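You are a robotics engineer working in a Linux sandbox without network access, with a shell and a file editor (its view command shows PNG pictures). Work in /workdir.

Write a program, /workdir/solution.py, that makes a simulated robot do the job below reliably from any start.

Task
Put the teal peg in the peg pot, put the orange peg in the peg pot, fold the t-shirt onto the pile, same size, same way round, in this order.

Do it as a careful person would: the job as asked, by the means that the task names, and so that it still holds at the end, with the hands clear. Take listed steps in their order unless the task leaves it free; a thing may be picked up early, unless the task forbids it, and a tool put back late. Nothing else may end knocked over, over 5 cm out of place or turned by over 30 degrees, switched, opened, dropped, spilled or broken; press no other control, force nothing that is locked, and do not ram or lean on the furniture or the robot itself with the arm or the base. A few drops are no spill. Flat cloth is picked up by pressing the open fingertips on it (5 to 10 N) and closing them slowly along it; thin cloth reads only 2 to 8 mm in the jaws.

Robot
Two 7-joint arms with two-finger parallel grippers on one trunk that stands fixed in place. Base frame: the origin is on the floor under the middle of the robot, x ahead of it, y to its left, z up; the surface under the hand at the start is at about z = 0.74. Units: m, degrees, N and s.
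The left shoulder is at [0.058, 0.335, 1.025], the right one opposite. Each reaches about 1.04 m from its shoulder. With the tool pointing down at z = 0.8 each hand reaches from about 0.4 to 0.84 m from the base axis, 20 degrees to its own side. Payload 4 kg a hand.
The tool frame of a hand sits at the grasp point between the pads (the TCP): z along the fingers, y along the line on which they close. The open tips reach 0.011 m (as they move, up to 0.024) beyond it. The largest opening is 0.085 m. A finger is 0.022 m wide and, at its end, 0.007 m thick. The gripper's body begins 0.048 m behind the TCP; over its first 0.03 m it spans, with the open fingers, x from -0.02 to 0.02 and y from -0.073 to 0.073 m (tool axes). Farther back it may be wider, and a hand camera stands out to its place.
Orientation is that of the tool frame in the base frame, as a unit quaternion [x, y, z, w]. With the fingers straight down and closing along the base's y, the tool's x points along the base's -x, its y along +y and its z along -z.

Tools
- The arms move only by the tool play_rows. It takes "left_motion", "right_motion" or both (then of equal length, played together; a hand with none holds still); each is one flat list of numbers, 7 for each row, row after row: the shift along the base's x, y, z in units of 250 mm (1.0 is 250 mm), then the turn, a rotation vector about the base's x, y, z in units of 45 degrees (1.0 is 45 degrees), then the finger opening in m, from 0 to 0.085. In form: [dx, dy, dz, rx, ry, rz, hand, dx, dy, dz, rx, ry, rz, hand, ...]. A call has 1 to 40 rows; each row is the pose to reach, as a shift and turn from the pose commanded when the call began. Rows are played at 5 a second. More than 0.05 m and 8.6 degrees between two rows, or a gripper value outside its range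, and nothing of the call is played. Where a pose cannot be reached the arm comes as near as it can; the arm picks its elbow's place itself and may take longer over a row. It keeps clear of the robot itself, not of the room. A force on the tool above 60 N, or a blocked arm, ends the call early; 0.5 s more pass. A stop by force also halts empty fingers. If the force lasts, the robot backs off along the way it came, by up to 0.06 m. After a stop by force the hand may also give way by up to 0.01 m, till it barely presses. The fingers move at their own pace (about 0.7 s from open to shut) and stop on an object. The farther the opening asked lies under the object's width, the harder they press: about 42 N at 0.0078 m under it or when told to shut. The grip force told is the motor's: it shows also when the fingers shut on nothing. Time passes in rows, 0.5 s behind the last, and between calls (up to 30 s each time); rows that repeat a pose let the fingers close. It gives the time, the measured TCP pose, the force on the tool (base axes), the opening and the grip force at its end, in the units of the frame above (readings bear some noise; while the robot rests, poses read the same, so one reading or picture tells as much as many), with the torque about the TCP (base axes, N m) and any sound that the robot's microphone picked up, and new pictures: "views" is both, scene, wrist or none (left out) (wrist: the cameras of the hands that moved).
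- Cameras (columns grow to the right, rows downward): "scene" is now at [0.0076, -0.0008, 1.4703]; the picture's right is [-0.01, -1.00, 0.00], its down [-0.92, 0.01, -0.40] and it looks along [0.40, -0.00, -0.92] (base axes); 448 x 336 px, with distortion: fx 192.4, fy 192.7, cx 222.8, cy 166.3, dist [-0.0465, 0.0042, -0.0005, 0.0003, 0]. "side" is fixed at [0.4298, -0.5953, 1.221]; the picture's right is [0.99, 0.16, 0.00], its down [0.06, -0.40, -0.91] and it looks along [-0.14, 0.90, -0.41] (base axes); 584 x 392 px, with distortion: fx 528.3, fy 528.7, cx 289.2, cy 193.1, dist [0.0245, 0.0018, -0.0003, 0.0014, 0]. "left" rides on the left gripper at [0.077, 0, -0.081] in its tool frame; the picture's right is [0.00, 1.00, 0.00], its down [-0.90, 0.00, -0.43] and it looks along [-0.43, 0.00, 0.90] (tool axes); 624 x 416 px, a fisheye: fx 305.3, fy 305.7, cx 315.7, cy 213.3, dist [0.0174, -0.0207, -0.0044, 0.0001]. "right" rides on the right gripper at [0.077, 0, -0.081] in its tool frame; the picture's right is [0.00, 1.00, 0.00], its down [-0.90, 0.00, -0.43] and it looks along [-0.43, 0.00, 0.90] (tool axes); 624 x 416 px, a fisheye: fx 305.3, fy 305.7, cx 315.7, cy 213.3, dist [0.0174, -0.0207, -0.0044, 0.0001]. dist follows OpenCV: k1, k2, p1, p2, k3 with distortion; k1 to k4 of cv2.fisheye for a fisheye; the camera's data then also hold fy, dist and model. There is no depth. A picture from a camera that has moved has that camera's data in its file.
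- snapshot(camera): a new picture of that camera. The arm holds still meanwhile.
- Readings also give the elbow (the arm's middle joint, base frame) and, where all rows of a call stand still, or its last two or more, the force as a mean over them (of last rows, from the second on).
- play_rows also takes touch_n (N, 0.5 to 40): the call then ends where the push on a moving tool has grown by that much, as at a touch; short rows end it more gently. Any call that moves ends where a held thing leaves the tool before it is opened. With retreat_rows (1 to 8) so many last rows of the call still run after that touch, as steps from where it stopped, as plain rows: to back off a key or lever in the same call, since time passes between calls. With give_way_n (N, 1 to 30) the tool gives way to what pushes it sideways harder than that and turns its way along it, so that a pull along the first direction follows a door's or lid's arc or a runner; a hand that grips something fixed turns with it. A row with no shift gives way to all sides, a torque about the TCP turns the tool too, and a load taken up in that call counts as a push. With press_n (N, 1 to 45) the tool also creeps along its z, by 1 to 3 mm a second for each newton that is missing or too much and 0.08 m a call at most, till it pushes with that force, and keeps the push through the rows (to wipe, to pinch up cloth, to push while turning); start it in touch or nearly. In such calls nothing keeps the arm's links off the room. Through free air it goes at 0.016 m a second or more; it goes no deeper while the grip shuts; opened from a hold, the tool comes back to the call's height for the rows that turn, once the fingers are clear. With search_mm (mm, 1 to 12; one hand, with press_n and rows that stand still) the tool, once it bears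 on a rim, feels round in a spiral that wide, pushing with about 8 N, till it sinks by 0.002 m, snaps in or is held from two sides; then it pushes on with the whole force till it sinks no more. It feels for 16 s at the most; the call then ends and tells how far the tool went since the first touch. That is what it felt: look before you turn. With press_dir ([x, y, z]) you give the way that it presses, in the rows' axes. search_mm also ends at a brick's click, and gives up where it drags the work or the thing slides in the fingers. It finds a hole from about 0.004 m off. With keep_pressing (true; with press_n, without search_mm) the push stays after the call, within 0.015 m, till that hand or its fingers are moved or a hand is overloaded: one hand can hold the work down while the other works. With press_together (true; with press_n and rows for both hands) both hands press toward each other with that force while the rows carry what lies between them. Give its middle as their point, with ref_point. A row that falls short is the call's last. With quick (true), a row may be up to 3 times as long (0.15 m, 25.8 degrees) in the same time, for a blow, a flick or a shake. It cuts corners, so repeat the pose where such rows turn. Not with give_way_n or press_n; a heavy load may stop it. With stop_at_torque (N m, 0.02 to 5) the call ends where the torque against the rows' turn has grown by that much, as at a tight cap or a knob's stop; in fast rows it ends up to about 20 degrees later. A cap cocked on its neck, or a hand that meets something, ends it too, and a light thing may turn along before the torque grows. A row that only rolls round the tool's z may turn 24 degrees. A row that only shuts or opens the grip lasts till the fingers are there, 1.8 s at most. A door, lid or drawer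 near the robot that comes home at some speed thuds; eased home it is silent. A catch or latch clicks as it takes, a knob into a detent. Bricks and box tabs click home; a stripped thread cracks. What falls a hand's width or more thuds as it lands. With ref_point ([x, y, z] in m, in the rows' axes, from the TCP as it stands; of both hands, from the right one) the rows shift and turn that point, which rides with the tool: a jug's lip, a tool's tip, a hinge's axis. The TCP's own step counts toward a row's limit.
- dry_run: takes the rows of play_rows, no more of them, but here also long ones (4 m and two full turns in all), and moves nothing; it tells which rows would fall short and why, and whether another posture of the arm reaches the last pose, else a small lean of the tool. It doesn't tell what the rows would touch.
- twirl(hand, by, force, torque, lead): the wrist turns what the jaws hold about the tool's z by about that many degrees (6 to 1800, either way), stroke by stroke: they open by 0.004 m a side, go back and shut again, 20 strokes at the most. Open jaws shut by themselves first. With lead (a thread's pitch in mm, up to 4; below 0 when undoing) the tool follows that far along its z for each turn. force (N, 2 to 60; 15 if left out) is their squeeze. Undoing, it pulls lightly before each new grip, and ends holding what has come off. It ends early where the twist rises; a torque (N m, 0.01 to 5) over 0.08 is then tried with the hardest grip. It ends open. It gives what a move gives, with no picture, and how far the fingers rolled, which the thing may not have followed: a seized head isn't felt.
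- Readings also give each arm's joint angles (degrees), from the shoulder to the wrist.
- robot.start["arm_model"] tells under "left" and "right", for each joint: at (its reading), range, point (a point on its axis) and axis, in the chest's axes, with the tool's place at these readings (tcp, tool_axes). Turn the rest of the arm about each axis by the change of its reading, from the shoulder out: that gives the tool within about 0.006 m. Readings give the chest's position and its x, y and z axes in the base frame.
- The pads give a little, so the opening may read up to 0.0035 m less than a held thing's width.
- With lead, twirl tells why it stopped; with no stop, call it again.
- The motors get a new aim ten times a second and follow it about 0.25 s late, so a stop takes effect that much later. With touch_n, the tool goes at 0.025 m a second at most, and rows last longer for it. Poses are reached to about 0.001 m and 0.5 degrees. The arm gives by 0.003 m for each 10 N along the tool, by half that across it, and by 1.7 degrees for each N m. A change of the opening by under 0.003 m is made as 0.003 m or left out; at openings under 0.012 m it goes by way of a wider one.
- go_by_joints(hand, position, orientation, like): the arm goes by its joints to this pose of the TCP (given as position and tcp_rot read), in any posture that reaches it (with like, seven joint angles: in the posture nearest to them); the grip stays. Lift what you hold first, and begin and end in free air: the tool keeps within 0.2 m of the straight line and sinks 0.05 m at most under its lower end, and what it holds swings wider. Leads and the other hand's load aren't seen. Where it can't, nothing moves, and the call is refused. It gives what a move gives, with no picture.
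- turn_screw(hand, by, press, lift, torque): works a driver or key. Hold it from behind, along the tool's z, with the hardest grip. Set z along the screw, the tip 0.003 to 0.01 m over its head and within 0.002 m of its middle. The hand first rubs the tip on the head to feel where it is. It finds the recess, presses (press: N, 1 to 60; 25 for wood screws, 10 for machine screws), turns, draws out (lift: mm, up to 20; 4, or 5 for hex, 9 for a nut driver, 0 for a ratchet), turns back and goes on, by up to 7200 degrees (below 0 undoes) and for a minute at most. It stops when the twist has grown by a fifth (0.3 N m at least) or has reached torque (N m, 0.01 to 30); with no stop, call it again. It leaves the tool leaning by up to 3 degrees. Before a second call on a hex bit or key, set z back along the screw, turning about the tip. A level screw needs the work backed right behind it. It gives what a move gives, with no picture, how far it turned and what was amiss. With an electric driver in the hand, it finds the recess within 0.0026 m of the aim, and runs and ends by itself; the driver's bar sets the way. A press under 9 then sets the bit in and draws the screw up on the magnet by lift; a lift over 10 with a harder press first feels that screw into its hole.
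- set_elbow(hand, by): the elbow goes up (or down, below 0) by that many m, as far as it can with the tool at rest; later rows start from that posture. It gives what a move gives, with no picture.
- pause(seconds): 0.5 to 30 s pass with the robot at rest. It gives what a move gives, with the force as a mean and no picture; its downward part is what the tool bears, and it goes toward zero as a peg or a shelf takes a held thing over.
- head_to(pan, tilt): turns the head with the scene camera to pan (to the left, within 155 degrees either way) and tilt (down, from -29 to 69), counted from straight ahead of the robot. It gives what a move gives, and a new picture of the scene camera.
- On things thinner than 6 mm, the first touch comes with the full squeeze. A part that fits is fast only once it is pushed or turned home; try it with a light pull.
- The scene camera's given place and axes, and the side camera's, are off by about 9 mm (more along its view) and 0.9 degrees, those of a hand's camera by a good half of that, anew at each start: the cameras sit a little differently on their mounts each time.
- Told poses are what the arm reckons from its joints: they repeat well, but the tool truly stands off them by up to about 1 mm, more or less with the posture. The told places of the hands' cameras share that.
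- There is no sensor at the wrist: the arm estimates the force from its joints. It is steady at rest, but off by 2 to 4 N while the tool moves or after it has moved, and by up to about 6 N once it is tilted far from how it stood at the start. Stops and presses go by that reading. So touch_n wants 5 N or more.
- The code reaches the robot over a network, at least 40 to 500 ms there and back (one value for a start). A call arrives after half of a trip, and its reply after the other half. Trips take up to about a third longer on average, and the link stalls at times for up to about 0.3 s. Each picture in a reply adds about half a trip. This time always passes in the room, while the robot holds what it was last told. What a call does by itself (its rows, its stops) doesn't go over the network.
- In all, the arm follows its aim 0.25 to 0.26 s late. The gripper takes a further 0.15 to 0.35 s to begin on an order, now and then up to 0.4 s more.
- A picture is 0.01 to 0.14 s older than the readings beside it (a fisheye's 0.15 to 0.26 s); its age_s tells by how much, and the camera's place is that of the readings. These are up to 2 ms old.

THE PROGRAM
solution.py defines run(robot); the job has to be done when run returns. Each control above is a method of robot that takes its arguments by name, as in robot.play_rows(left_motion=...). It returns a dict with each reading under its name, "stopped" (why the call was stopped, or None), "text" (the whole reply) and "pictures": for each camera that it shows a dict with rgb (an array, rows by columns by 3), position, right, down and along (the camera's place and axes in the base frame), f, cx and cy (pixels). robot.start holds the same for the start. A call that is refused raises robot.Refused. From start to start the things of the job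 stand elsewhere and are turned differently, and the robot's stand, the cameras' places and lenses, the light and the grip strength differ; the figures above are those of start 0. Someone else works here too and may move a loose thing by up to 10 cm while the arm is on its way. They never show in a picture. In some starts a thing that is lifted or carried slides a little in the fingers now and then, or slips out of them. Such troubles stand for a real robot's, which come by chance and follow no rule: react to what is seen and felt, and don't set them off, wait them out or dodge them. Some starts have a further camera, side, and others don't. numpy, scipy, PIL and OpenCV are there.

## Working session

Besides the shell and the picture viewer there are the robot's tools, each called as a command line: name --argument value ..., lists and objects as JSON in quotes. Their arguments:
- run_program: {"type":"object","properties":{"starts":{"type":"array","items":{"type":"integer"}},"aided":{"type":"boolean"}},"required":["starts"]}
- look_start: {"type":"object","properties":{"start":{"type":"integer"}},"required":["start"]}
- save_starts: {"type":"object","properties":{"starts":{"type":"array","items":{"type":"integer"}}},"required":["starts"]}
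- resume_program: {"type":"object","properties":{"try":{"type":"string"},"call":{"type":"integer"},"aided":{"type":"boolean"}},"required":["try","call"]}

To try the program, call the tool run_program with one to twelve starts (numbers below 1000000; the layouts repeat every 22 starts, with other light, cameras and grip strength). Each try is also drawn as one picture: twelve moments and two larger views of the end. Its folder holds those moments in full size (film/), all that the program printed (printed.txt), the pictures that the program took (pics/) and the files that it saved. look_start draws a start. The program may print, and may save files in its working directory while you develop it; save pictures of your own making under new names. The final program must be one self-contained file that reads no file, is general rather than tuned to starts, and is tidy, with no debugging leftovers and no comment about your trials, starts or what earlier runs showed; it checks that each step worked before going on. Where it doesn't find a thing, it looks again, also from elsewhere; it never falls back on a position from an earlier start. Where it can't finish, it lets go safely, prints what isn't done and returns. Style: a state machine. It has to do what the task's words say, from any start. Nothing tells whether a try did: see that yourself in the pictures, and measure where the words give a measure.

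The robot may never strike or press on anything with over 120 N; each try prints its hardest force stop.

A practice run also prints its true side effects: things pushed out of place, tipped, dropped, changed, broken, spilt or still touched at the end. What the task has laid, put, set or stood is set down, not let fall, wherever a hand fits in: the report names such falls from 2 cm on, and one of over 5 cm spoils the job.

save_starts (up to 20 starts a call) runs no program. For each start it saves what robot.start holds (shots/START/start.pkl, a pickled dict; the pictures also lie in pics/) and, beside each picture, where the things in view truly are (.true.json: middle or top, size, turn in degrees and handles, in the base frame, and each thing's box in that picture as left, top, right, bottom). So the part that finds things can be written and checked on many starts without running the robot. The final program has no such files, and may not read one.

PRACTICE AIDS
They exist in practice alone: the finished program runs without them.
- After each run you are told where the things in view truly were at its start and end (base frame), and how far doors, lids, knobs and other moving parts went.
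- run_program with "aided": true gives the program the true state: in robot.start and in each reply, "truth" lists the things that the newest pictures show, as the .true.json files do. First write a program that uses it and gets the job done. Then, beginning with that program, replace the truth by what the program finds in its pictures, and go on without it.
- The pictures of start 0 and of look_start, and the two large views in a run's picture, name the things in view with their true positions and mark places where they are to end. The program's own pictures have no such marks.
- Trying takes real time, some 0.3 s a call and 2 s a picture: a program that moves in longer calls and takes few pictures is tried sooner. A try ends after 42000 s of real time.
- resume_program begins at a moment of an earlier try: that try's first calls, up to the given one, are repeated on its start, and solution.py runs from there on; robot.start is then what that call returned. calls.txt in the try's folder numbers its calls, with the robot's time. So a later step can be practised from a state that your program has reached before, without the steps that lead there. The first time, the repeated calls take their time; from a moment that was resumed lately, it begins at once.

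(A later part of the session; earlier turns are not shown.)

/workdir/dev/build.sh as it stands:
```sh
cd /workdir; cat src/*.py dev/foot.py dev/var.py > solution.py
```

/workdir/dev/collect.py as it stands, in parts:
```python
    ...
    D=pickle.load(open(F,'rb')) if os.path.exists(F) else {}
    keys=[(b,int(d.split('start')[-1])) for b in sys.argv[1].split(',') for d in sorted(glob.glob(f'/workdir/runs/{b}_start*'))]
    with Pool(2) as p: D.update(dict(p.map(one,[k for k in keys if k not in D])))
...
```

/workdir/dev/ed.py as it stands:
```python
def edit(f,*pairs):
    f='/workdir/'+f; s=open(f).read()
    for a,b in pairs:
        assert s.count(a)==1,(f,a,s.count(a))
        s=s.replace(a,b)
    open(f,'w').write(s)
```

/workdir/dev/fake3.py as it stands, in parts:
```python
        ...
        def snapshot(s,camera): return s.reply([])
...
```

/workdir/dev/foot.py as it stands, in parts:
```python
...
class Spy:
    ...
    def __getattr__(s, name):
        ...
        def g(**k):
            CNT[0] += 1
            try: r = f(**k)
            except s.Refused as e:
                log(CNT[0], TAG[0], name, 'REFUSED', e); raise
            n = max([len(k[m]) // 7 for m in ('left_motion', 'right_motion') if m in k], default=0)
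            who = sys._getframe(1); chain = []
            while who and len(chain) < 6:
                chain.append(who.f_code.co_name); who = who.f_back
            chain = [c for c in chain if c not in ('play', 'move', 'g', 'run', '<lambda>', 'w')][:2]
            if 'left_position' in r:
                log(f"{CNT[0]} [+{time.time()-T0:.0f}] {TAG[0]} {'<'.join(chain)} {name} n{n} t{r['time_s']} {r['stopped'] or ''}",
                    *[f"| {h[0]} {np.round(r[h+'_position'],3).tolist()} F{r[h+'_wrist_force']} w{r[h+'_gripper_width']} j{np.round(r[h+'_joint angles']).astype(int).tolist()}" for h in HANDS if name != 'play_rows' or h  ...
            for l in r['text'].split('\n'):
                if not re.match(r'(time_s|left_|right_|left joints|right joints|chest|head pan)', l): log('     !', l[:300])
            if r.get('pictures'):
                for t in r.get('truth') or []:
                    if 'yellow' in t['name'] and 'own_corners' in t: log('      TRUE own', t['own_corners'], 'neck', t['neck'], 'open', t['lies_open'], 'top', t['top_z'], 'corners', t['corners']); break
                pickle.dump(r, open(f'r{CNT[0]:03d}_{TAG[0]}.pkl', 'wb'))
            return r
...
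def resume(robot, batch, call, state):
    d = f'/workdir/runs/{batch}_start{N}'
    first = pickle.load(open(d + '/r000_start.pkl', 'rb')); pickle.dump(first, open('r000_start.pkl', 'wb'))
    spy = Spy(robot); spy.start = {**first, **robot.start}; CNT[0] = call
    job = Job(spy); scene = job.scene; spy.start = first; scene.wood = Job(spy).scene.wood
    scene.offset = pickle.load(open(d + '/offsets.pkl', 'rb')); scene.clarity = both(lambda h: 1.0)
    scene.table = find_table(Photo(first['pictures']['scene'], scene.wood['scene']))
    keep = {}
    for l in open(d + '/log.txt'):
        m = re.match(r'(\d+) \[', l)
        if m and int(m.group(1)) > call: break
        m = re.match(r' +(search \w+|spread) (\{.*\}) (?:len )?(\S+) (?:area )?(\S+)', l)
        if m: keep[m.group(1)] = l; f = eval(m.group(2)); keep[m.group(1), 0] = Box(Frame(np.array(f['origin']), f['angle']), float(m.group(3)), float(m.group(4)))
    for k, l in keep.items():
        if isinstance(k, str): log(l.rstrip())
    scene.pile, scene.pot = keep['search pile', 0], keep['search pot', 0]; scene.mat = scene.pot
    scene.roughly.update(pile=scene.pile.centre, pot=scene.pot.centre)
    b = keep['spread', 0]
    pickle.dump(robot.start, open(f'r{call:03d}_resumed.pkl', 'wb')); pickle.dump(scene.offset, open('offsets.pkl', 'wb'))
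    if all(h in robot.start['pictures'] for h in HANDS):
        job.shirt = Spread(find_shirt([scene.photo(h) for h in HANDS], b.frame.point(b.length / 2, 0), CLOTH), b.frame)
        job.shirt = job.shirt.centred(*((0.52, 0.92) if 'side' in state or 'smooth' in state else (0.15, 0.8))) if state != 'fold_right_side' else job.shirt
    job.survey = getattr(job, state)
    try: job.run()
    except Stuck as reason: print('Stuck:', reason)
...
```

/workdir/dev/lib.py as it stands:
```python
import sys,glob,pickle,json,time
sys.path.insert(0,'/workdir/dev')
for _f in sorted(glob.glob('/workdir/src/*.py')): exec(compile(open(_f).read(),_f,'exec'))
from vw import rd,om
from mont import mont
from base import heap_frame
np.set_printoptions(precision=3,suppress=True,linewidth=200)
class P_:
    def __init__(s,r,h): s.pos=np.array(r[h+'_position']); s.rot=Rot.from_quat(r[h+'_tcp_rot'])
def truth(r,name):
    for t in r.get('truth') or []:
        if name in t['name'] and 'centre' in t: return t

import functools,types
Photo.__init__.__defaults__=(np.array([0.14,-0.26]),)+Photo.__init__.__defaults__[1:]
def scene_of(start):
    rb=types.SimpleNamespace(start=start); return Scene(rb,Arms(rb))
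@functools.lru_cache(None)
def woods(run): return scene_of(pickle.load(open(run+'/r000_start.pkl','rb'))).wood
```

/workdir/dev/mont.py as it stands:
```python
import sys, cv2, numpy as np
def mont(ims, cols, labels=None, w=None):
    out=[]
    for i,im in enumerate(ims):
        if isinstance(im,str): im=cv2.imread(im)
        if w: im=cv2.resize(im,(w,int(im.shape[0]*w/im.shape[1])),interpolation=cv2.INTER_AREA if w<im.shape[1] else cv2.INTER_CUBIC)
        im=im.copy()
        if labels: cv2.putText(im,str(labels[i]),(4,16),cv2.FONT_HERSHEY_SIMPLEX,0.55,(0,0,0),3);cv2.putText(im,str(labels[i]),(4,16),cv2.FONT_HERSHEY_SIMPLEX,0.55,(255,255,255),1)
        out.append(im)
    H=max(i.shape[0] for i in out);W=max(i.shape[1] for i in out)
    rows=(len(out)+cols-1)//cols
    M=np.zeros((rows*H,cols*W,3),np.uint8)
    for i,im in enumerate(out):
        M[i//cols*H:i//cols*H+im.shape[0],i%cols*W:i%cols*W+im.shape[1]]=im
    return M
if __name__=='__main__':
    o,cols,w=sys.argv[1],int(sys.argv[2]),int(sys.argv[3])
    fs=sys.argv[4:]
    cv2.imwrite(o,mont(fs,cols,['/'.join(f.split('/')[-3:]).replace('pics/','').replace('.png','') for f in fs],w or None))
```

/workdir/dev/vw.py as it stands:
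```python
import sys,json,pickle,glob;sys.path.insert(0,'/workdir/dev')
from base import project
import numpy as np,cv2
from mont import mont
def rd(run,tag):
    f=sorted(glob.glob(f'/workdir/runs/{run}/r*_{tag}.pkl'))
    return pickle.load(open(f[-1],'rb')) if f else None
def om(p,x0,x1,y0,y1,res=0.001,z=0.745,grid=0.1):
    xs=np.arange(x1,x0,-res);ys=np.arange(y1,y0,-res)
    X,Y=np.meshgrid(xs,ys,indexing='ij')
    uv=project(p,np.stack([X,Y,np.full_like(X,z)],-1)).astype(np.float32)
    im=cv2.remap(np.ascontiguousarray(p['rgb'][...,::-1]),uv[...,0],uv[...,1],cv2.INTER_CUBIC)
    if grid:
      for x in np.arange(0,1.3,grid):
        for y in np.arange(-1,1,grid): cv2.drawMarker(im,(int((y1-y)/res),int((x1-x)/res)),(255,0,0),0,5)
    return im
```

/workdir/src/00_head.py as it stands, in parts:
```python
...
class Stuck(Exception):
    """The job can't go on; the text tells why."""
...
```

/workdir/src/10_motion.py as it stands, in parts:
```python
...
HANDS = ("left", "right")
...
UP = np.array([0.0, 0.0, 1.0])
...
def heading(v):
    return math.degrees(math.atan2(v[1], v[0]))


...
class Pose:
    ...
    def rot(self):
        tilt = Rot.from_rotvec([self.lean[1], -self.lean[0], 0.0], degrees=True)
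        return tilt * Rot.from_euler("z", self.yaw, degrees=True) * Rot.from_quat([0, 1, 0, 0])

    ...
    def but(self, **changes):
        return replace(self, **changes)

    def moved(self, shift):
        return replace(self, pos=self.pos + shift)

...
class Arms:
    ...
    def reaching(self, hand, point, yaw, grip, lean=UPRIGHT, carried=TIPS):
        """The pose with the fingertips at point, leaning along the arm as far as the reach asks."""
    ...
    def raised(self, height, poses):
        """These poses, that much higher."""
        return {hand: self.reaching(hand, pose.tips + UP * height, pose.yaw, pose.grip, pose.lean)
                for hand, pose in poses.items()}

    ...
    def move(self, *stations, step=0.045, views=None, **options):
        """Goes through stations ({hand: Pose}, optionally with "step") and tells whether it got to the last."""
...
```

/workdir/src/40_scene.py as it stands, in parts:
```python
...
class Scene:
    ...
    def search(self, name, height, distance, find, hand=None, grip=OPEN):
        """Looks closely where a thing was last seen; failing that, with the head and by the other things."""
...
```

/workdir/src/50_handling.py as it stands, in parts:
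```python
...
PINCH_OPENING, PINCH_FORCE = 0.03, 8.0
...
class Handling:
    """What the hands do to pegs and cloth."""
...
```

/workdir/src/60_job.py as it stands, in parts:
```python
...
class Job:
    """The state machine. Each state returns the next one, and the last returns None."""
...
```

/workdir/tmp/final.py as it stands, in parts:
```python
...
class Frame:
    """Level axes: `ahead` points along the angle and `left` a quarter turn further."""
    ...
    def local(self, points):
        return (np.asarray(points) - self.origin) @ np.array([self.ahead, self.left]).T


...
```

View /workdir/tmp/a.png

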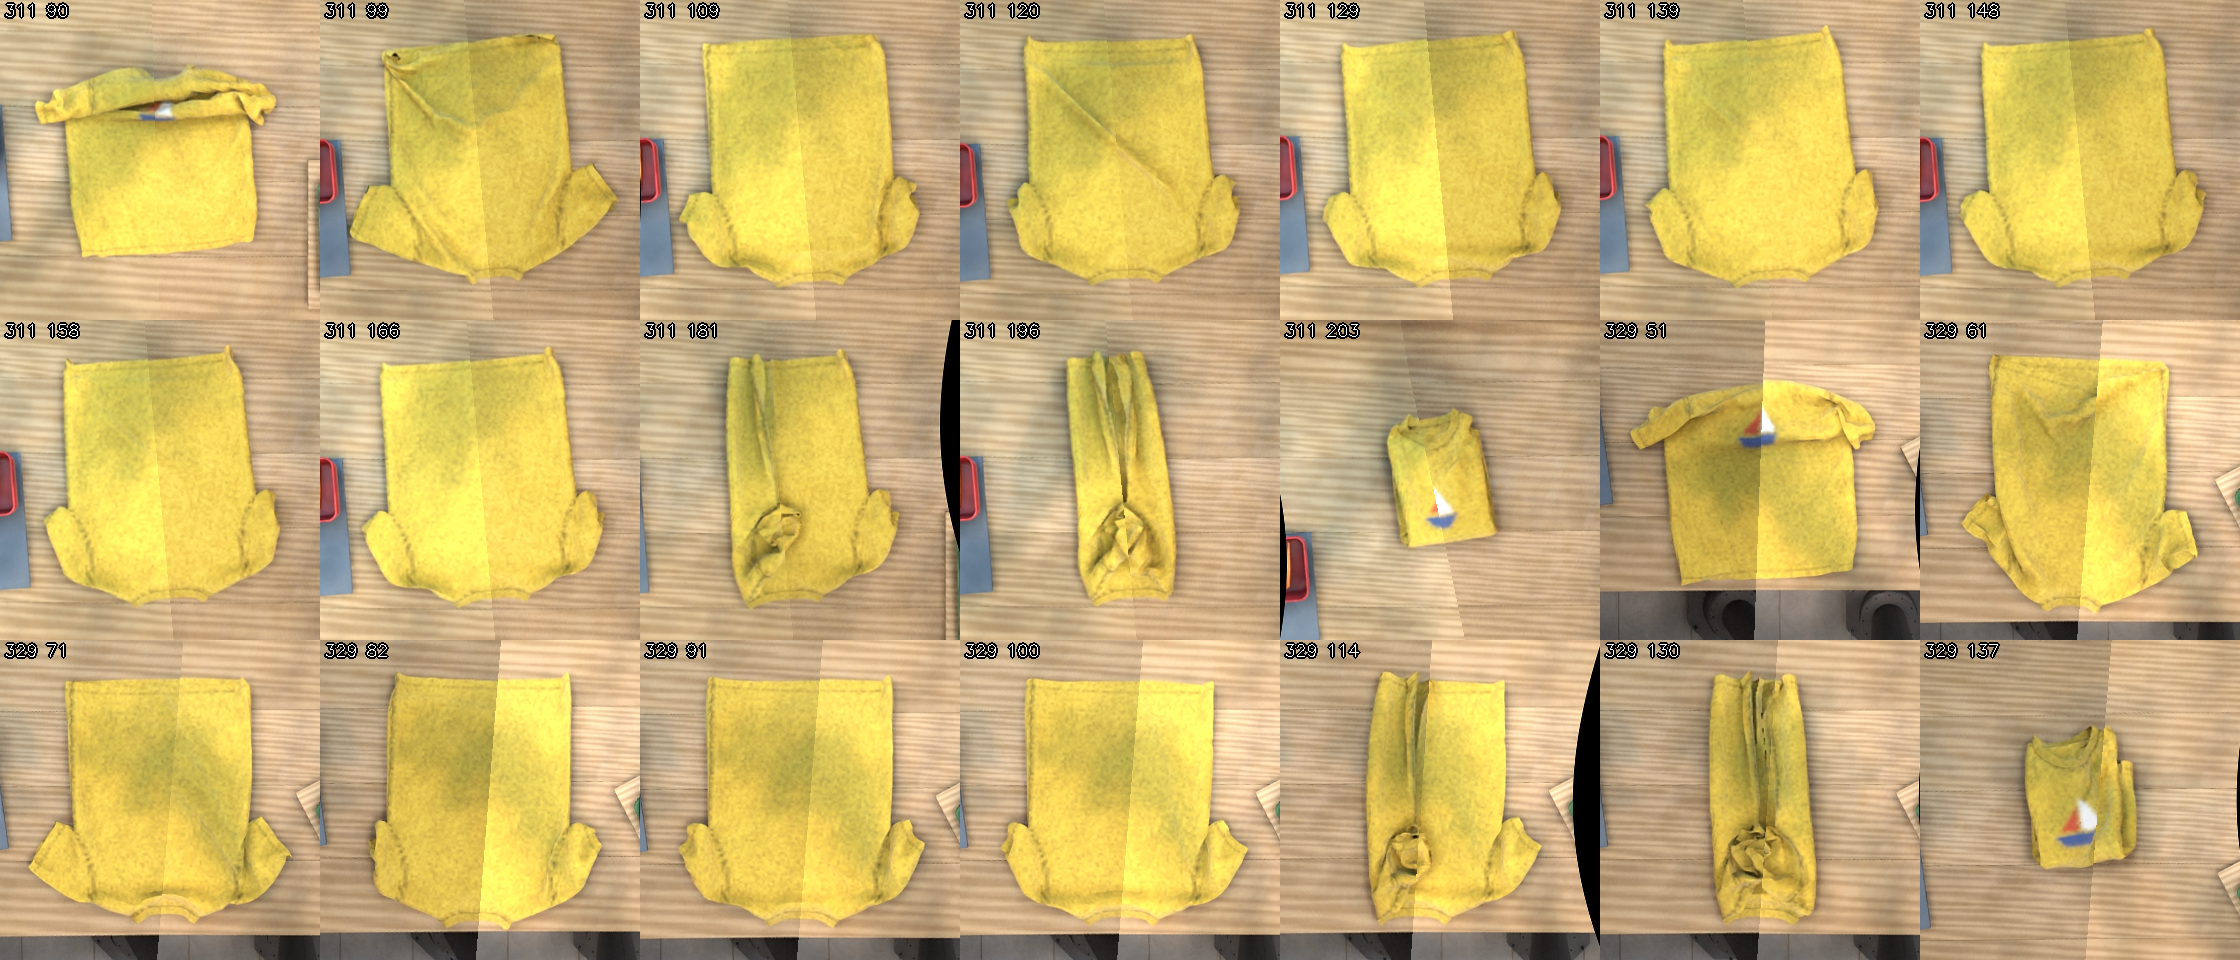

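```bash
cd /workdir; awk '/== fold_across/,0' runs/019_start210/log.txt | grep -v "TRUE\|look<\|rest<" | sed -E 's/\[\+[0-9]+\] //; s/ j\[[^]]*\]//g; s/play_rows //; s/, /,/g' | cut -c1-210 | head -70; python dev/ev.py 019 "[210,318,320,329]" 4 "[-4,-3,-2,-1]"
```

```text
== fold_across
88 fold_across pinch<pinch n25 t274.3  | l [0.457,-0.041,0.793] F[0.0,0.6,-1.4] w0.0389 | r [0.466,-0.189,0.794] F[-0.3,0.9,0.9] w0.0396
89 fold_across pinch<pinch n2 t275.4  | l [0.459,-0.042,0.767] F[-0.7,2.1,5.5] w0.0392 | r [0.466,-0.19,0.765] F[-1.8,0.7,5.2] w0.0396
90 fold_across pinch<pinch n2 t278.7  | l [0.46,-0.043,0.769] F[1.1,1.2,9.0] w0.0022 | r [0.468,-0.19,0.767] F[0.6,0.1,8.4] w0.0036
    PINCH {'tag': 'fold_across','call': 88,'hands': {'left': ([0.4582,-0.047,0.7397],91.5,0.04,0.0022),'right': ([0.4657,-0.1842,0.7397],91.5,0.04,0.0036)}}
91 fold_across carry<carry n15 t282.6  | l [0.837,-0.027,0.783] F[0.2,0.1,-2.2] w0.0022 | r [0.841,-0.181,0.785] F[-1.6,0.5,1.1] w0.0036
92 fold_across release<fold_across n5 t284.3  | l [0.883,-0.024,0.835] F[0.9,0.4,-2.6] w0.0299 | r [0.887,-0.18,0.837] F[-0.4,0.6,-0.9] w0.0302
    spread {'origin': [0.6933,-0.1094],'angle': 1.5} len 0.238 area 0.0386
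== stack
    search pile {'origin': [0.7834,-0.5196],'angle': 9.1} 0.216 0.179
98 stack pinch<pinch n18 t308.8  | l [0.735,-0.023,0.796] F[-1.2,-0.1,-1.8] w0.0497 | r [0.846,-0.181,0.798] F[-0.3,0.1,0.3] w0.0504
99 stack pinch<pinch n2 t309.9  | l [0.734,-0.023,0.766] F[0.0,0.5,0.1] w0.0497 | r [0.846,-0.181,0.768] F[-1.9,1.8,1.6] w0.0504
100 stack pinch<pinch n8 t312.7  | l [0.75,-0.041,0.767] F[-0.2,-0.3,5.7] w0.0061 | r [0.836,-0.168,0.768] F[2.4,-3.3,8.0] w0.0032
101 stack pinch<pinch n4 t314.2  | r [0.843,-0.178,0.782] F[-0.8,-0.2,-1.2] w0.0547
102 stack pinch<pinch n2 t315.3  | r [0.843,-0.178,0.768] F[-0.7,-1.1,2.2] w0.0547
103 stack pinch<pinch n8 t317.6  | r [0.832,-0.163,0.768] F[1.1,-3.1,7.2] w0.0043
104 stack pinch<pinch n4 t319.1  | r [0.84,-0.174,0.782] F[-1.4,2.0,-1.3] w0.0605
105 stack pinch<pinch n2 t320.2  | r [0.84,-0.173,0.768] F[-0.3,0.8,1.1] w0.0605
106 stack pinch<pinch n9 t322.8  | r [0.826,-0.155,0.768] F[0.3,-1.9,7.0] w0.0043
107 stack pinch<pinch n4 t324.4  | r [0.836,-0.17,0.783] F[-1.3,1.3,0.3] w0.0648
108 stack let_go<pinch n1 t326.8  | l [0.75,-0.042,0.769] F[1.2,-0.8,0.0] w0.0299 | r [0.836,-0.17,0.783] F[-0.7,1.4,0.5] w0.0299
109 stack let_go<pinch n3 t328.2  | l [0.747,-0.04,0.859] F[0.5,1.5,-1.6] w0.0299 | r [0.836,-0.169,0.883] F[0.0,-0.1,0.3] w0.0299
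== RECOVER ['    c = CNT[0] + 1; ok = _pinch(self,grips,*a,**k)','                         ~~~~~~^^^^^^^^^^^^^^^^^^^^^^','  File "solution.py",line 1030,in pinch','    raise Slipped']
    spread {'origin': [0.6977,-0.1092],'angle': 1.5} len 0.238 area 0.0374
== stack
    search pile {'origin': [0.7826,-0.5209],'angle': 8.9} 0.217 0.178
113 stack pinch<pinch n18 t345.3  | l [0.753,-0.034,0.797] F[0.2,-0.5,-2.2] w0.0504 | r [0.822,-0.168,0.798] F[-1.3,1.5,-0.9] w0.05
114 stack pinch<pinch n2 t346.4  | l [0.753,-0.034,0.767] F[0.4,-0.4,0.0] w0.0504 | r [0.822,-0.168,0.768] F[-1.1,-0.3,2.0] w0.05
115 stack pinch<pinch n8 t349.2  | l [0.766,-0.052,0.768] F[1.2,1.0,5.7] w0.005 | r [0.815,-0.152,0.769] F[-0.6,-3.7,8.1] w0.0061
116 stack pinch<pinch n3 t351.1  | l [0.755,-0.038,0.782] F[-0.2,0.0,-1.2] w0.0554
117 stack pinch<pinch n2 t352.2  | l [0.756,-0.039,0.767] F[-0.3,-1.5,-1.3] w0.0554
118 stack pinch<pinch n8 t354.5  | l [0.769,-0.058,0.768] F[-1.4,2.1,6.2] w0.0065
    PINCH {'tag': 'stack','call': 113,'hands': {'left': ([0.7631,-0.0416,0.7438],208.6,0.055,0.0065),'right': ([0.8276,-0.1589,0.7457],208.6,0.05,0.0061)}}
    SHORT 0.072 10 left
119 stack carry<carry n17 t358.7  | l [0.715,-0.402,0.92] F[1.5,2.2,-0.3] w0.0061 | r [0.747,-0.511,0.932] F[-0.9,1.0,-0.2] w0.0061
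120 stack carry<carry n7 t360.9  | l [0.714,-0.402,0.808] F[1.3,2.1,0.0] w0.0061 | r [0.748,-0.512,0.823] F[-0.5,-0.3,2.3] w0.0061
121 stack release<carry_over n5 t362.8  | l [0.693,-0.345,0.872] F[0.5,1.5,-0.7] w0.0299
122 stack carry<carry n9 t365.3  | r [0.768,-0.578,0.824] F[-0.8,0.8,2.5] w0.0061
123 stack release<pull n5 t367.0  | r [0.784,-0.633,0.875] F[0.1,-0.8,-0.6] w0.0299
== straighten
125 straighten unwind<rest go_by_joints n0 t375.7  | l [0.35,0.52,1.06] F[-0.6,-0.5,-2.0] w0.0853 | r [0.784,-0.633,0.875] F[-1.7,-0.3,0.4] w0.0299
    SHIFT [0.003,-0.0194]
127 straighten pinch<pinch n7 t380.9  | r [0.761,-0.594,0.852] F[-1.4,-0.5,0.2] w0.05
128 straighten pinch<pinch n2 t382.0  | r [0.761,-0.594,0.822] F[0.7,0.2,1.9] w0.05
129 straighten pinch<pinch n8 t384.4  | r [0.758,-0.576,0.821] F[-2.5,-1.9,6.1] w0.0043
130 straighten pinch<pinch n4 t386.1  | r [0.761,-0.589,0.837] F[-1.5,0.9,0.6] w0.0547
131 straighten pinch<pinch n2 t387.2  | r [0.76,-0.59,0.822] F[-0.6,0.9,0.2] w0.0547
132 straighten pinch<pinch n8 t389.5  | r [0.757,-0.57,0.82] F[-1.1,-1.9,5.5] w0.0047
133 straighten pinch<pinch n4 t391.0  | r [0.76,-0.584,0.836] F[-0.1,1.0,0.4] w0.0605
134 straighten pinch<pinch n2 t392.1  | r [0.76,-0.584,0.822] F[-0.1,0.0,1.6] w0.0605
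135 straighten pinch<pinch n9 t394.7  | r [0.756,-0.563,0.82] F[-1.7,-4.7,4.6] w0.0043
136 straighten pinch<pinch n4 t396.2  | r [0.759,-0.579,0.838] F[-1.6,2.1,-0.6] w0.0648
137 straighten let_go<pinch n1 t397.5  | r [0.759,-0.58,0.837] F[-0.4,2.7,-0.2] w0.0299
138 straighten let_go<pinch n3 t398.8  | r [0.759,-0.579,0.936] F[-0.1,-0.5,-0.1] w0.0299
== RECOVER ['    c = CNT[0] + 1; ok = _pinch(self,grips,*a,**k)','                         ~~~~~~^^^^^^^^^^^^^^^^^^^^^^','  File "solution.py",line 1030,in pinch','    raise Slipped']
== straighten
    SHIFT [0.0062,-0.0397]
140 straighten pinch<pinch n7 t403.5  | r [0.765,-0.566,0.852] F[-1.7,-0.1,-0.5] w0.05
141 straighten pinch<pinch n2 t404.6  | r [0.765,-0.566,0.822] F[-0.7,-0.7,2.0] w0.05
142 straighten pinch<pinch n8 t406.9  | r [0.763,-0.548,0.82] F[-1.3,-2.4,4.9] w0.0058
    PINCH {'tag': 'straighten','call': 140,'hands': {'right': ([0.772,-0.5603,0.7993],188.9,0.05,0.0058)}}
143 straighten carry<carry n7 t409.0  | r [0.766,-0.587,0.824] F[-3.5,0.6,4.0] w0.005
144 straighten release<pull n5 t410.8  | r [0.772,-0.644,0.875] F[-1.1,-0.7,-0.1] w0.0302
== straighten
    STACKED True
== finish
    search pot {'origin': [0.7451,0.1612],'angle': 73.0} 0.12 0.1
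```

View /workdir/tmp/a.png

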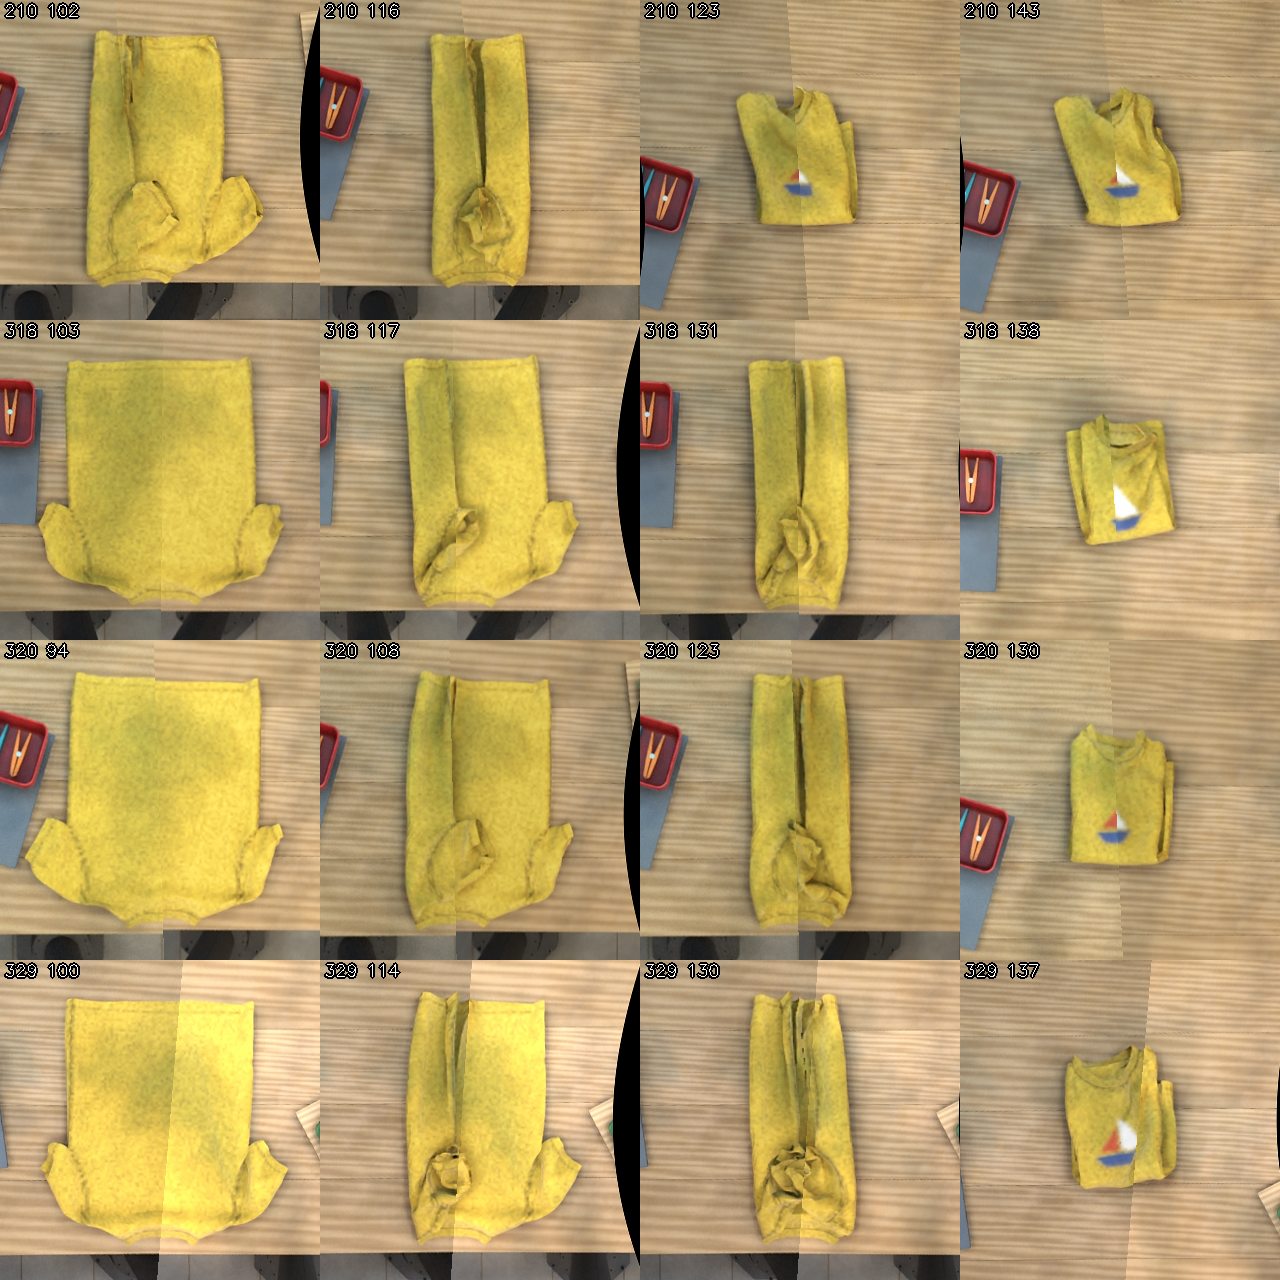

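```bash
cd /workdir; cat > dev/cross.py <<'E'
# the fold across: grips, hands at the end, true neck and hem corners before/after, in the frame of the hands' travel
import sys,re,glob,numpy as np
sys.path.insert(0,'/workdir/dev')
from lib import *
mm=lambda v:str(np.round(np.array(v)*1000).astype(int).tolist()).replace(', ',',')
for b in sys.argv[1].split(','):
  for d in sorted(glob.glob(f'/workdir/runs/{b}_start*')):
    L=open(d+'/log.txt').read().split('\n')
    i=[k for k,l in enumerate(L) if l.startswith('== fold_across')]
    if not i: continue
    i=i[0]; tr=lambda l:eval('('+re.search(r'own (.*) neck (.*) open',l).group(1)+','+re.search(r'own (.*) neck (.*) open',l).group(2)+')')
    try:
        t0=tr([l for l in L[:i] if 'TRUE' in l][-1]); t1=tr([l for l in L[i:] if 'TRUE' in l][0])
    except Exception as e: continue
    P=eval([l for l in L[i:] if 'PINCH' in l][0].split('PINCH')[1])['hands']
    c=[l for l in L[i:] if 'carry<' in l][0]; E=np.array([eval(x) for x in re.findall(r'\| [lr] (\[[^]]*\])',c)])[:,:2]
    G=np.array([P[h][0][:2] for h in HANDS]); f=Frame(G.mean(0),heading(E.mean(0)-G.mean(0))); lo=lambda q:f.local(np.array(q)[...,:2])
    print(b[1:],d.split('start')[1],'x%.2f'%G.mean(0)[0],'yaw',round(P['left'][1]),'w',np.round([P[h][3]*1e3 for h in HANDS],1),'end',mm(lo(E)).replace('],[','|'),'neck',mm(lo(t0[1])),'>',mm(lo(t1[1])),'hem moved',mm((lo(t1[0][:2])-lo(t0[0][:2])).mean(0)))
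E
python dev/cross.py 014,016,019
```

```text
14 100 x0.49 yaw 91 w [5.1 3.5] end [[360,82|365,-82]] neck [-33,-8] > [359,-13] hem moved [1,-5]
14 103 x0.38 yaw 90 w [3.7 4.1] end [[378,81|381,-81]] neck [-29,-8] > [369,-12] hem moved [-8,-7]
14 105 x0.44 yaw 94 w [3.4 3.4] end [[376,82|345,-82]] neck [-35,13] > [345,24] hem moved [-7,4]
14 106 x0.36 yaw 88 w [1.9 3.5] end [[383,80|395,-80]] neck [-21,-8] > [373,-15] hem moved [-7,-10]
14 107 x0.35 yaw 90 w [2.3 4.3] end [[384,81|374,-80]] neck [-22,5] > [365,12] hem moved [-12,8]
14 108 x0.44 yaw 90 w [3.2 3.2] end [[368,81|379,-81]] neck [-31,-6] > [364,-9] hem moved [-9,-5]
14 110 x0.35 yaw 90 w [2. 4.] end [[383,81|393,-81]] neck [-21,-6] > [375,-4] hem moved [-4,5]
14 121 x0.36 yaw 90 w [4.  4.3] end [[391,81|394,-81]] neck [-28,-3] > [376,0] hem moved [-8,-12]
14 122 x0.47 yaw 88 w [3.1 3.1] end [[391,82|404,-82]] neck [-18,-15] > [397,-19] hem moved [-9,-4]
14 87 x0.43 yaw 270 w [5.3 4. ] end [[384,82|369,-82]] neck [-29,9] > [364,15] hem moved [-6,2]
14 97 x0.45 yaw 92 w [2.4 4.4] end [[387,82|388,-82]] neck [-24,-1] > [385,-8] hem moved [-8,6]
14 99 x0.35 yaw 89 w [3.1 4.4] end [[384,81|393,-81]] neck [-28,-5] > [375,-8] hem moved [-8,-8]
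16 100 x0.48 yaw 94 w [2.  3.9] end [[382,78|369,-78]] neck [-18,12] > [371,7] hem moved [-6,-15]
16 81 x0.39 yaw 91 w [1.6 2.9] end [[392,76|383,-76]] neck [-16,8] > [372,3] hem moved [-7,13]
16 84 x0.35 yaw 92 w [3.3 3.3] end [[358,74|361,-74]] neck [-24,-3] > [352,-4] hem moved [-9,-2]
16 88 x0.35 yaw 87 w [3.6 5.9] end [[388,75|391,-75]] neck [-21,6] > [375,8] hem moved [-14,9]
16 89 x0.35 yaw 91 w [2.1 3.6] end [[386,74|390,-74]] neck [-16,-2] > [373,-5] hem moved [-10,2]
16 90 x0.35 yaw 90 w [2.  3.9] end [[372,74|364,-74]] neck [-23,-1] > [350,-3] hem moved [-12,-2]
16 91 x0.35 yaw 92 w [2.4 3.5] end [[386,76|394,-76]] neck [-23,11] > [379,6] hem moved [-6,-10]
16 92 x0.34 yaw 92 w [2.8 3.2] end [[385,74|395,-74]] neck [-16,-2] > [380,-4] hem moved [-13,-2]
16 94 x0.35 yaw 101 w [3.2 4.8] end [[388,74|388,-74]] neck [-22,7] > [373,6] hem moved [-6,-3]
16 96 x0.35 yaw 96 w [4. 6.] end [[377,73|373,-73]] neck [-28,10] > [359,12] hem moved [-6,-8]
16 98 x0.45 yaw 90 w [3.5 4.9] end [[367,76|383,-76]] neck [-25,-7] > [369,-14] hem moved [-7,8]
16 99 x0.35 yaw 90 w [2.1 4.4] end [[393,75|391,-75]] neck [-21,2] > [380,6] hem moved [-4,-3]
19 200 x0.34 yaw 90 w [3.7 3.7] end [[387,74|385,-74]] neck [-18,0] > [427,-9] hem moved [-16,8]
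19 204 x0.34 yaw 102 w [6.4 3.2] end [[383,74|393,-74]] neck [-20,-6] > [412,-3] hem moved [8,-6]
19 210 x0.46 yaw 92 w [2.2 3.6] end [[378,77|377,-77]] neck [-22,7] > [418,42] hem moved [1,8]
19 311 x0.35 yaw 96 w [1.6 2.9] end [[403,75|400,-75]] neck [-14,7] > [434,9] hem moved [-2,-6]
19 313 x0.34 yaw 94 w [4.9 4.2] end [[392,74|389,-74]] neck [-17,6] > [435,2] hem moved [-21,2]
19 317 x0.43 yaw 89 w [3.3 3.7] end [[372,76|383,-76]] neck [-21,-10] > [404,-14] hem moved [-3,5]
19 318 x0.43 yaw 92 w [2.1 3.9] end [[373,75|339,-75]] neck [-31,4] > [389,-9] hem moved [-2,8]
19 319 x0.35 yaw 92 w [4.  3.2] end [[371,75|358,-75]] neck [-26,11] > [412,-4] hem moved [-19,11]
19 320 x0.47 yaw 91 w [4.4 4.1] end [[377,76|371,-76]] neck [-22,11] > [437,7] hem moved [-6,-4]
19 326 x0.35 yaw 90 w [4.7 4. ] end [[373,75|359,-75]] neck [-24,13] > [411,1] hem moved [-19,1]
19 328 x0.42 yaw 95 w [4.  3.2] end [[382,76|389,-76]] neck [-17,3] > [442,5] hem moved [-20,20]
19 329 x0.43 yaw 273 w [2.7 4.1] end [[410,77|398,-77]] neck [-14,14] > [441,21] hem moved [-1,-1]
```

```bash
cd /workdir; sed -n '85,93p' runs/019_start210/calls.txt | cut -c1-120; ls runs/019_start210/pics | grep -c side; cat > dev/var.py <<'E'
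SNAP = False
NUDGES = []
FORCE = False
VAR = {}
RESUME = {210: ('019', 87, 'fold_across')}
def release(self, sweeps):
    opened, swept = {}, {}
    for hand, sweep in sweeps.items():
        pose = self.arms.pose[hand].but(grip=PINCH_OPENING)
        opened[hand] = pose = pose.moved(UP * abs(pose.rot.apply([0, pose.grip / 2, 0])[2]))
        swept[hand] = self.arms.reaching(hand, pose.tips + sweep, pose.yaw, pose.grip, pose.lean)
    cam = 'side' if 'side' in self.arms.robot.start['pictures'] else 'scene'
    for st in (dict(self.arms.pose), opened, swept, self.arms.raised(0.05, swept)):
        self.arms.move(st, views='wrist'); self.arms.robot.snapshot(camera=cam)
Handling.release = release
def stack(self): raise Stuck('end of test')
Job.stack = stack
E
sh dev/build.sh
```

```text
85 260.7 s play_rows
86 263.1 s play_rows
87 267.8 s play_rows
88 274.3 s play_rows
89 275.4 s play_rows
90 278.7 s play_rows
91 282.6 s play_rows
92 284.3 s play_rows
93 290.4 s play_rows
2
```

resume_program --try "019_start210" --call 87 --aided true

```text
start 210: the program ran to its end; ended at 268 s after 0 calls; force stops 0; side effects: none; picture: runs/020_start210/film.png
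truly, at the start (base frame, m): teal peg middle [0.521, 0.165, 0.751], turned 37.0 degrees; peg pot top [0.741, 0.161, 0.75], turned -107.0 degrees; orange peg middle [0.607, 0.12, 0.753], turned 81.0 degrees; yellow t-shirt middle [0.653, -0.033, 0.775], its own corners (two of the hem, then the upper outer ends) [[0.607, -0.036, 0.743], [0.648, -0.045, 0.741], [0.695, -0.108, 0.741], [0.639, 0.07, 0.741]], the middle of its top edge [0.707, -0.022, 0.746], 21% lying open; peg mat middle [0.679, 0.18, 0.743], turned -107.0 degrees
truly, at the end (base frame, m): teal peg middle [0.749, 0.177, 0.758], turned -16.0 degrees; peg pot top [0.742, 0.161, 0.75], turned -107.0 degrees; orange peg middle [0.736, 0.139, 0.758], turned -16.0 degrees; yellow t-shirt middle [0.641, -0.111, 0.748], its own corners (two of the hem, then the upper outer ends) [[0.862, -0.097, 0.756], [0.853, -0.115, 0.747], [0.559, -0.08, 0.765], [0.547, -0.168, 0.749]], the middle of its top edge [0.44, -0.109, 0.742], 47% lying open; peg pot middle [0.742, 0.161, 0.766], turned -107.0 degrees; peg mat middle [0.679, 0.18, 0.743], turned -107.0 degrees; folded blue t-shirt middle [0.786, -0.519, 0.78], turned -82.0 degrees; folded green t-shirt middle [0.797, -0.508, 0.759], turned -85.0 degrees; clothes board middle [0.79, -0.513, 0.744], turned -83.0 degrees
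init__
    self.scene = Scene(robot, self.arms)
                 ~~~~~^^^^^^^^^^^^^^^^^^
  File "solution.py", line 706, in __init__
    self.wood = {camera: Photo(robot.start["pictures"][camera]).commonest_tint(table)
                               ~~~~~~~~~~~~~~~~~~~~~~~^^^^^^^^
KeyError: 'scene'
```

```bash
cd /workdir; python - <<'E'
import sys; sys.path.insert(0,'dev')
from ed import edit
edit('dev/foot.py',("spy.start = {**first, **robot.start}; CNT[0] = call","spy.start = {**first, **robot.start, 'pictures': first['pictures']}; CNT[0] = call"),
("scene.wood = Job(spy).scene.wood\n","scene.wood = Job(spy).scene.wood; job.arms.reading = robot.start\n"))
E
sh dev/build.sh
```

```text
(no output)
```

resume_program --try "019_start210" --call 87 --aided true

```text
start 210: the program ran to its end; ended at 298 s after 13 calls; force stops 0; side effects: none; picture: runs/021_start210/film.png
truly, at the start (base frame, m): teal peg middle [0.521, 0.165, 0.751], turned 37.0 degrees; peg pot top [0.741, 0.161, 0.75], turned -107.0 degrees; orange peg middle [0.607, 0.12, 0.753], turned 81.0 degrees; yellow t-shirt middle [0.653, -0.033, 0.775], its own corners (two of the hem, then the upper outer ends) [[0.607, -0.036, 0.743], [0.648, -0.045, 0.741], [0.695, -0.108, 0.741], [0.639, 0.07, 0.741]], the middle of its top edge [0.707, -0.022, 0.746], 21% lying open; peg mat middle [0.679, 0.18, 0.743], turned -107.0 degrees
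truly, at the end (base frame, m): teal peg middle [0.749, 0.177, 0.758], turned -16.0 degrees; peg pot top [0.742, 0.161, 0.75], turned -107.0 degrees; orange peg middle [0.736, 0.139, 0.758], turned -16.0 degrees; yellow t-shirt middle [0.775, -0.108, 0.754], its own corners (two of the hem, then the upper outer ends) [[0.852, -0.1, 0.754], [0.847, -0.117, 0.747], [0.778, -0.097, 0.756], [0.803, -0.164, 0.757]], the middle of its top edge [0.89, -0.102, 0.742], 25% lying open; peg pot middle [0.742, 0.161, 0.766], turned -107.0 degrees; peg mat middle [0.679, 0.18, 0.743], turned -107.0 degrees; folded blue t-shirt middle [0.786, -0.519, 0.78], turned -82.0 degrees; folded green t-shirt middle [0.797, -0.508, 0.759], turned -85.0 degrees; clothes board middle [0.79, -0.513, 0.744], turned -83.0 degrees
Stuck: end of test
```

```bash
cd /workdir; grep "TRUE\|fold_across" runs/021_start210/log.txt | sed -E 's/ j\[[^]]*\]//g; s/play_rows //; s/, /,/g; s/corners.*//' | cut -c1-170; python - <<'E'
import sys; sys.path.insert(0,'/workdir/dev')
from lib import *
fs=sorted(glob.glob('/workdir/runs/021_start210/pics/*.png')); print([f.split('/')[-1] for f in fs])
ims=[];lab=[]
for c in ('side','left','right'):
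    F=[f for f in fs if f.endswith(c+'.png')]
    F=F[-4:] if c=='side' else F[-5:-1]
    for f in F: ims.append(cv2.resize(cv2.imread(f),(480,320))); lab.append(f.split('/')[-1])
cv2.imwrite('/workdir/tmp/a.png',mont(ims,4,lab))
E
```

```text
== fold_across
88 [+46] fold_across pinch<pinch n25 t274.6  | l [0.459,-0.041,0.794] F[0.1,0.3,0.4] w0.0389 | r [0.464,-0.188,0.794] F[1.3,0.4,1.4] w0.0396
89 [+63] fold_across pinch<pinch n2 t275.7  | l [0.46,-0.041,0.768] F[-1.6,0.6,3.2] w0.0392 | r [0.465,-0.188,0.766] F[0.0,0.1,7.6] w0.0396
90 [+141] fold_across pinch<pinch n2 t279.0  | l [0.461,-0.042,0.769] F[1.8,0.2,9.0] w0.0025 | r [0.466,-0.188,0.767] F[2.0,0.7,7.6] w0.004
    PINCH {'tag': 'fold_across','call': 88,'hands': {'left': ([0.4591,-0.0459,0.7397],91.4,0.04,0.0025),'right': ([0.4643,-0.1832,0.7397],91.4,0.04,0.004)}}
91 [+243] fold_across carry<carry n15 t283.6  | l [0.838,-0.027,0.782] F[-0.2,-1.5,-0.1] w0.0025 | r [0.842,-0.18,0.786] F[-1.6,1.5,0.6] w0.004
92 [+260] fold_across release<fold_across n1 t284.5  | l [0.838,-0.027,0.783] F[-0.1,-1.6,-0.1] w0.0025 | r [0.842,-0.18,0.786] F[-1.5,1.5,0.6] w0.004
      TRUE own [[0.852,-0.099,0.754],[0.847,-0.117,0.746],[0.778,-0.097,0.756],[0.804,-0.163,0.754]] neck [0.838,-0.103,0.767] open 0.22 top 0.783 
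      TRUE own [[0.852,-0.099,0.754],[0.847,-0.117,0.746],[0.778,-0.097,0.756],[0.804,-0.163,0.754]] neck [0.838,-0.103,0.767] open 0.22 top 0.783 
94 [+305] fold_across release<fold_across n1 t286.4  | l [0.838,-0.027,0.788] F[0.5,-0.7,-1.6] w0.0302 | r [0.842,-0.18,0.788] F[-0.7,0.2,-0.2] w0.0299
      TRUE own [[0.852,-0.1,0.755],[0.847,-0.117,0.747],[0.778,-0.097,0.757],[0.802,-0.163,0.756]] neck [0.84,-0.105,0.772] open 0.22 top 0.789 
      TRUE own [[0.852,-0.1,0.755],[0.847,-0.117,0.747],[0.778,-0.097,0.757],[0.802,-0.163,0.756]] neck [0.84,-0.105,0.772] open 0.22 top 0.789 
96 [+338] fold_across release<fold_across n2 t289.0  | l [0.885,-0.025,0.786] F[1.0,0.4,-2.3] w0.0302 | r [0.889,-0.18,0.788] F[-1.7,0.4,-1.2] w0.0299
      TRUE own [[0.852,-0.1,0.754],[0.847,-0.117,0.747],[0.778,-0.097,0.756],[0.803,-0.164,0.757]] neck [0.891,-0.101,0.744] open 0.25 top 0.778 
      TRUE own [[0.852,-0.1,0.754],[0.847,-0.117,0.747],[0.778,-0.097,0.756],[0.803,-0.164,0.757]] neck [0.891,-0.101,0.744] open 0.25 top 0.778 
98 [+353] fold_across release<fold_across n2 t290.6  | l [0.884,-0.024,0.835] F[1.0,0.4,-2.2] w0.0302 | r [0.888,-0.179,0.838] F[-0.8,0.4,-3.6] w0.0299
      TRUE own [[0.852,-0.1,0.754],[0.847,-0.117,0.747],[0.778,-0.097,0.756],[0.803,-0.164,0.757]] neck [0.89,-0.102,0.742] open 0.25 top 0.778 
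      TRUE own [[0.852,-0.1,0.754],[0.847,-0.117,0.747],[0.778,-0.097,0.756],[0.803,-0.164,0.757]] neck [0.89,-0.102,0.742] open 0.25 top 0.778 
100 [+369] fold_across look<spread n27 t297.3  | l [0.703,0.036,1.013] F[-0.1,0.3,-2.0] w0.0853 | r [0.723,-0.233,1.016] F[-0.7,0.2,-0.7] w0.0832
      TRUE own [[0.852,-0.1,0.754],[0.847,-0.117,0.747],[0.778,-0.097,0.756],[0.803,-0.164,0.757]] neck [0.89,-0.102,0.742] open 0.25 top 0.778 
['119_left.png', '119_right.png', '125_left.png', '125_right.png', '126_side.png', '127_left.png', '127_right.png', '128_side.png', '129_left.png', '129_right.png', '130_side.png', '131_left.png', '131_right.png', '132_side.png', '133_left.png', '133_right.png']
```

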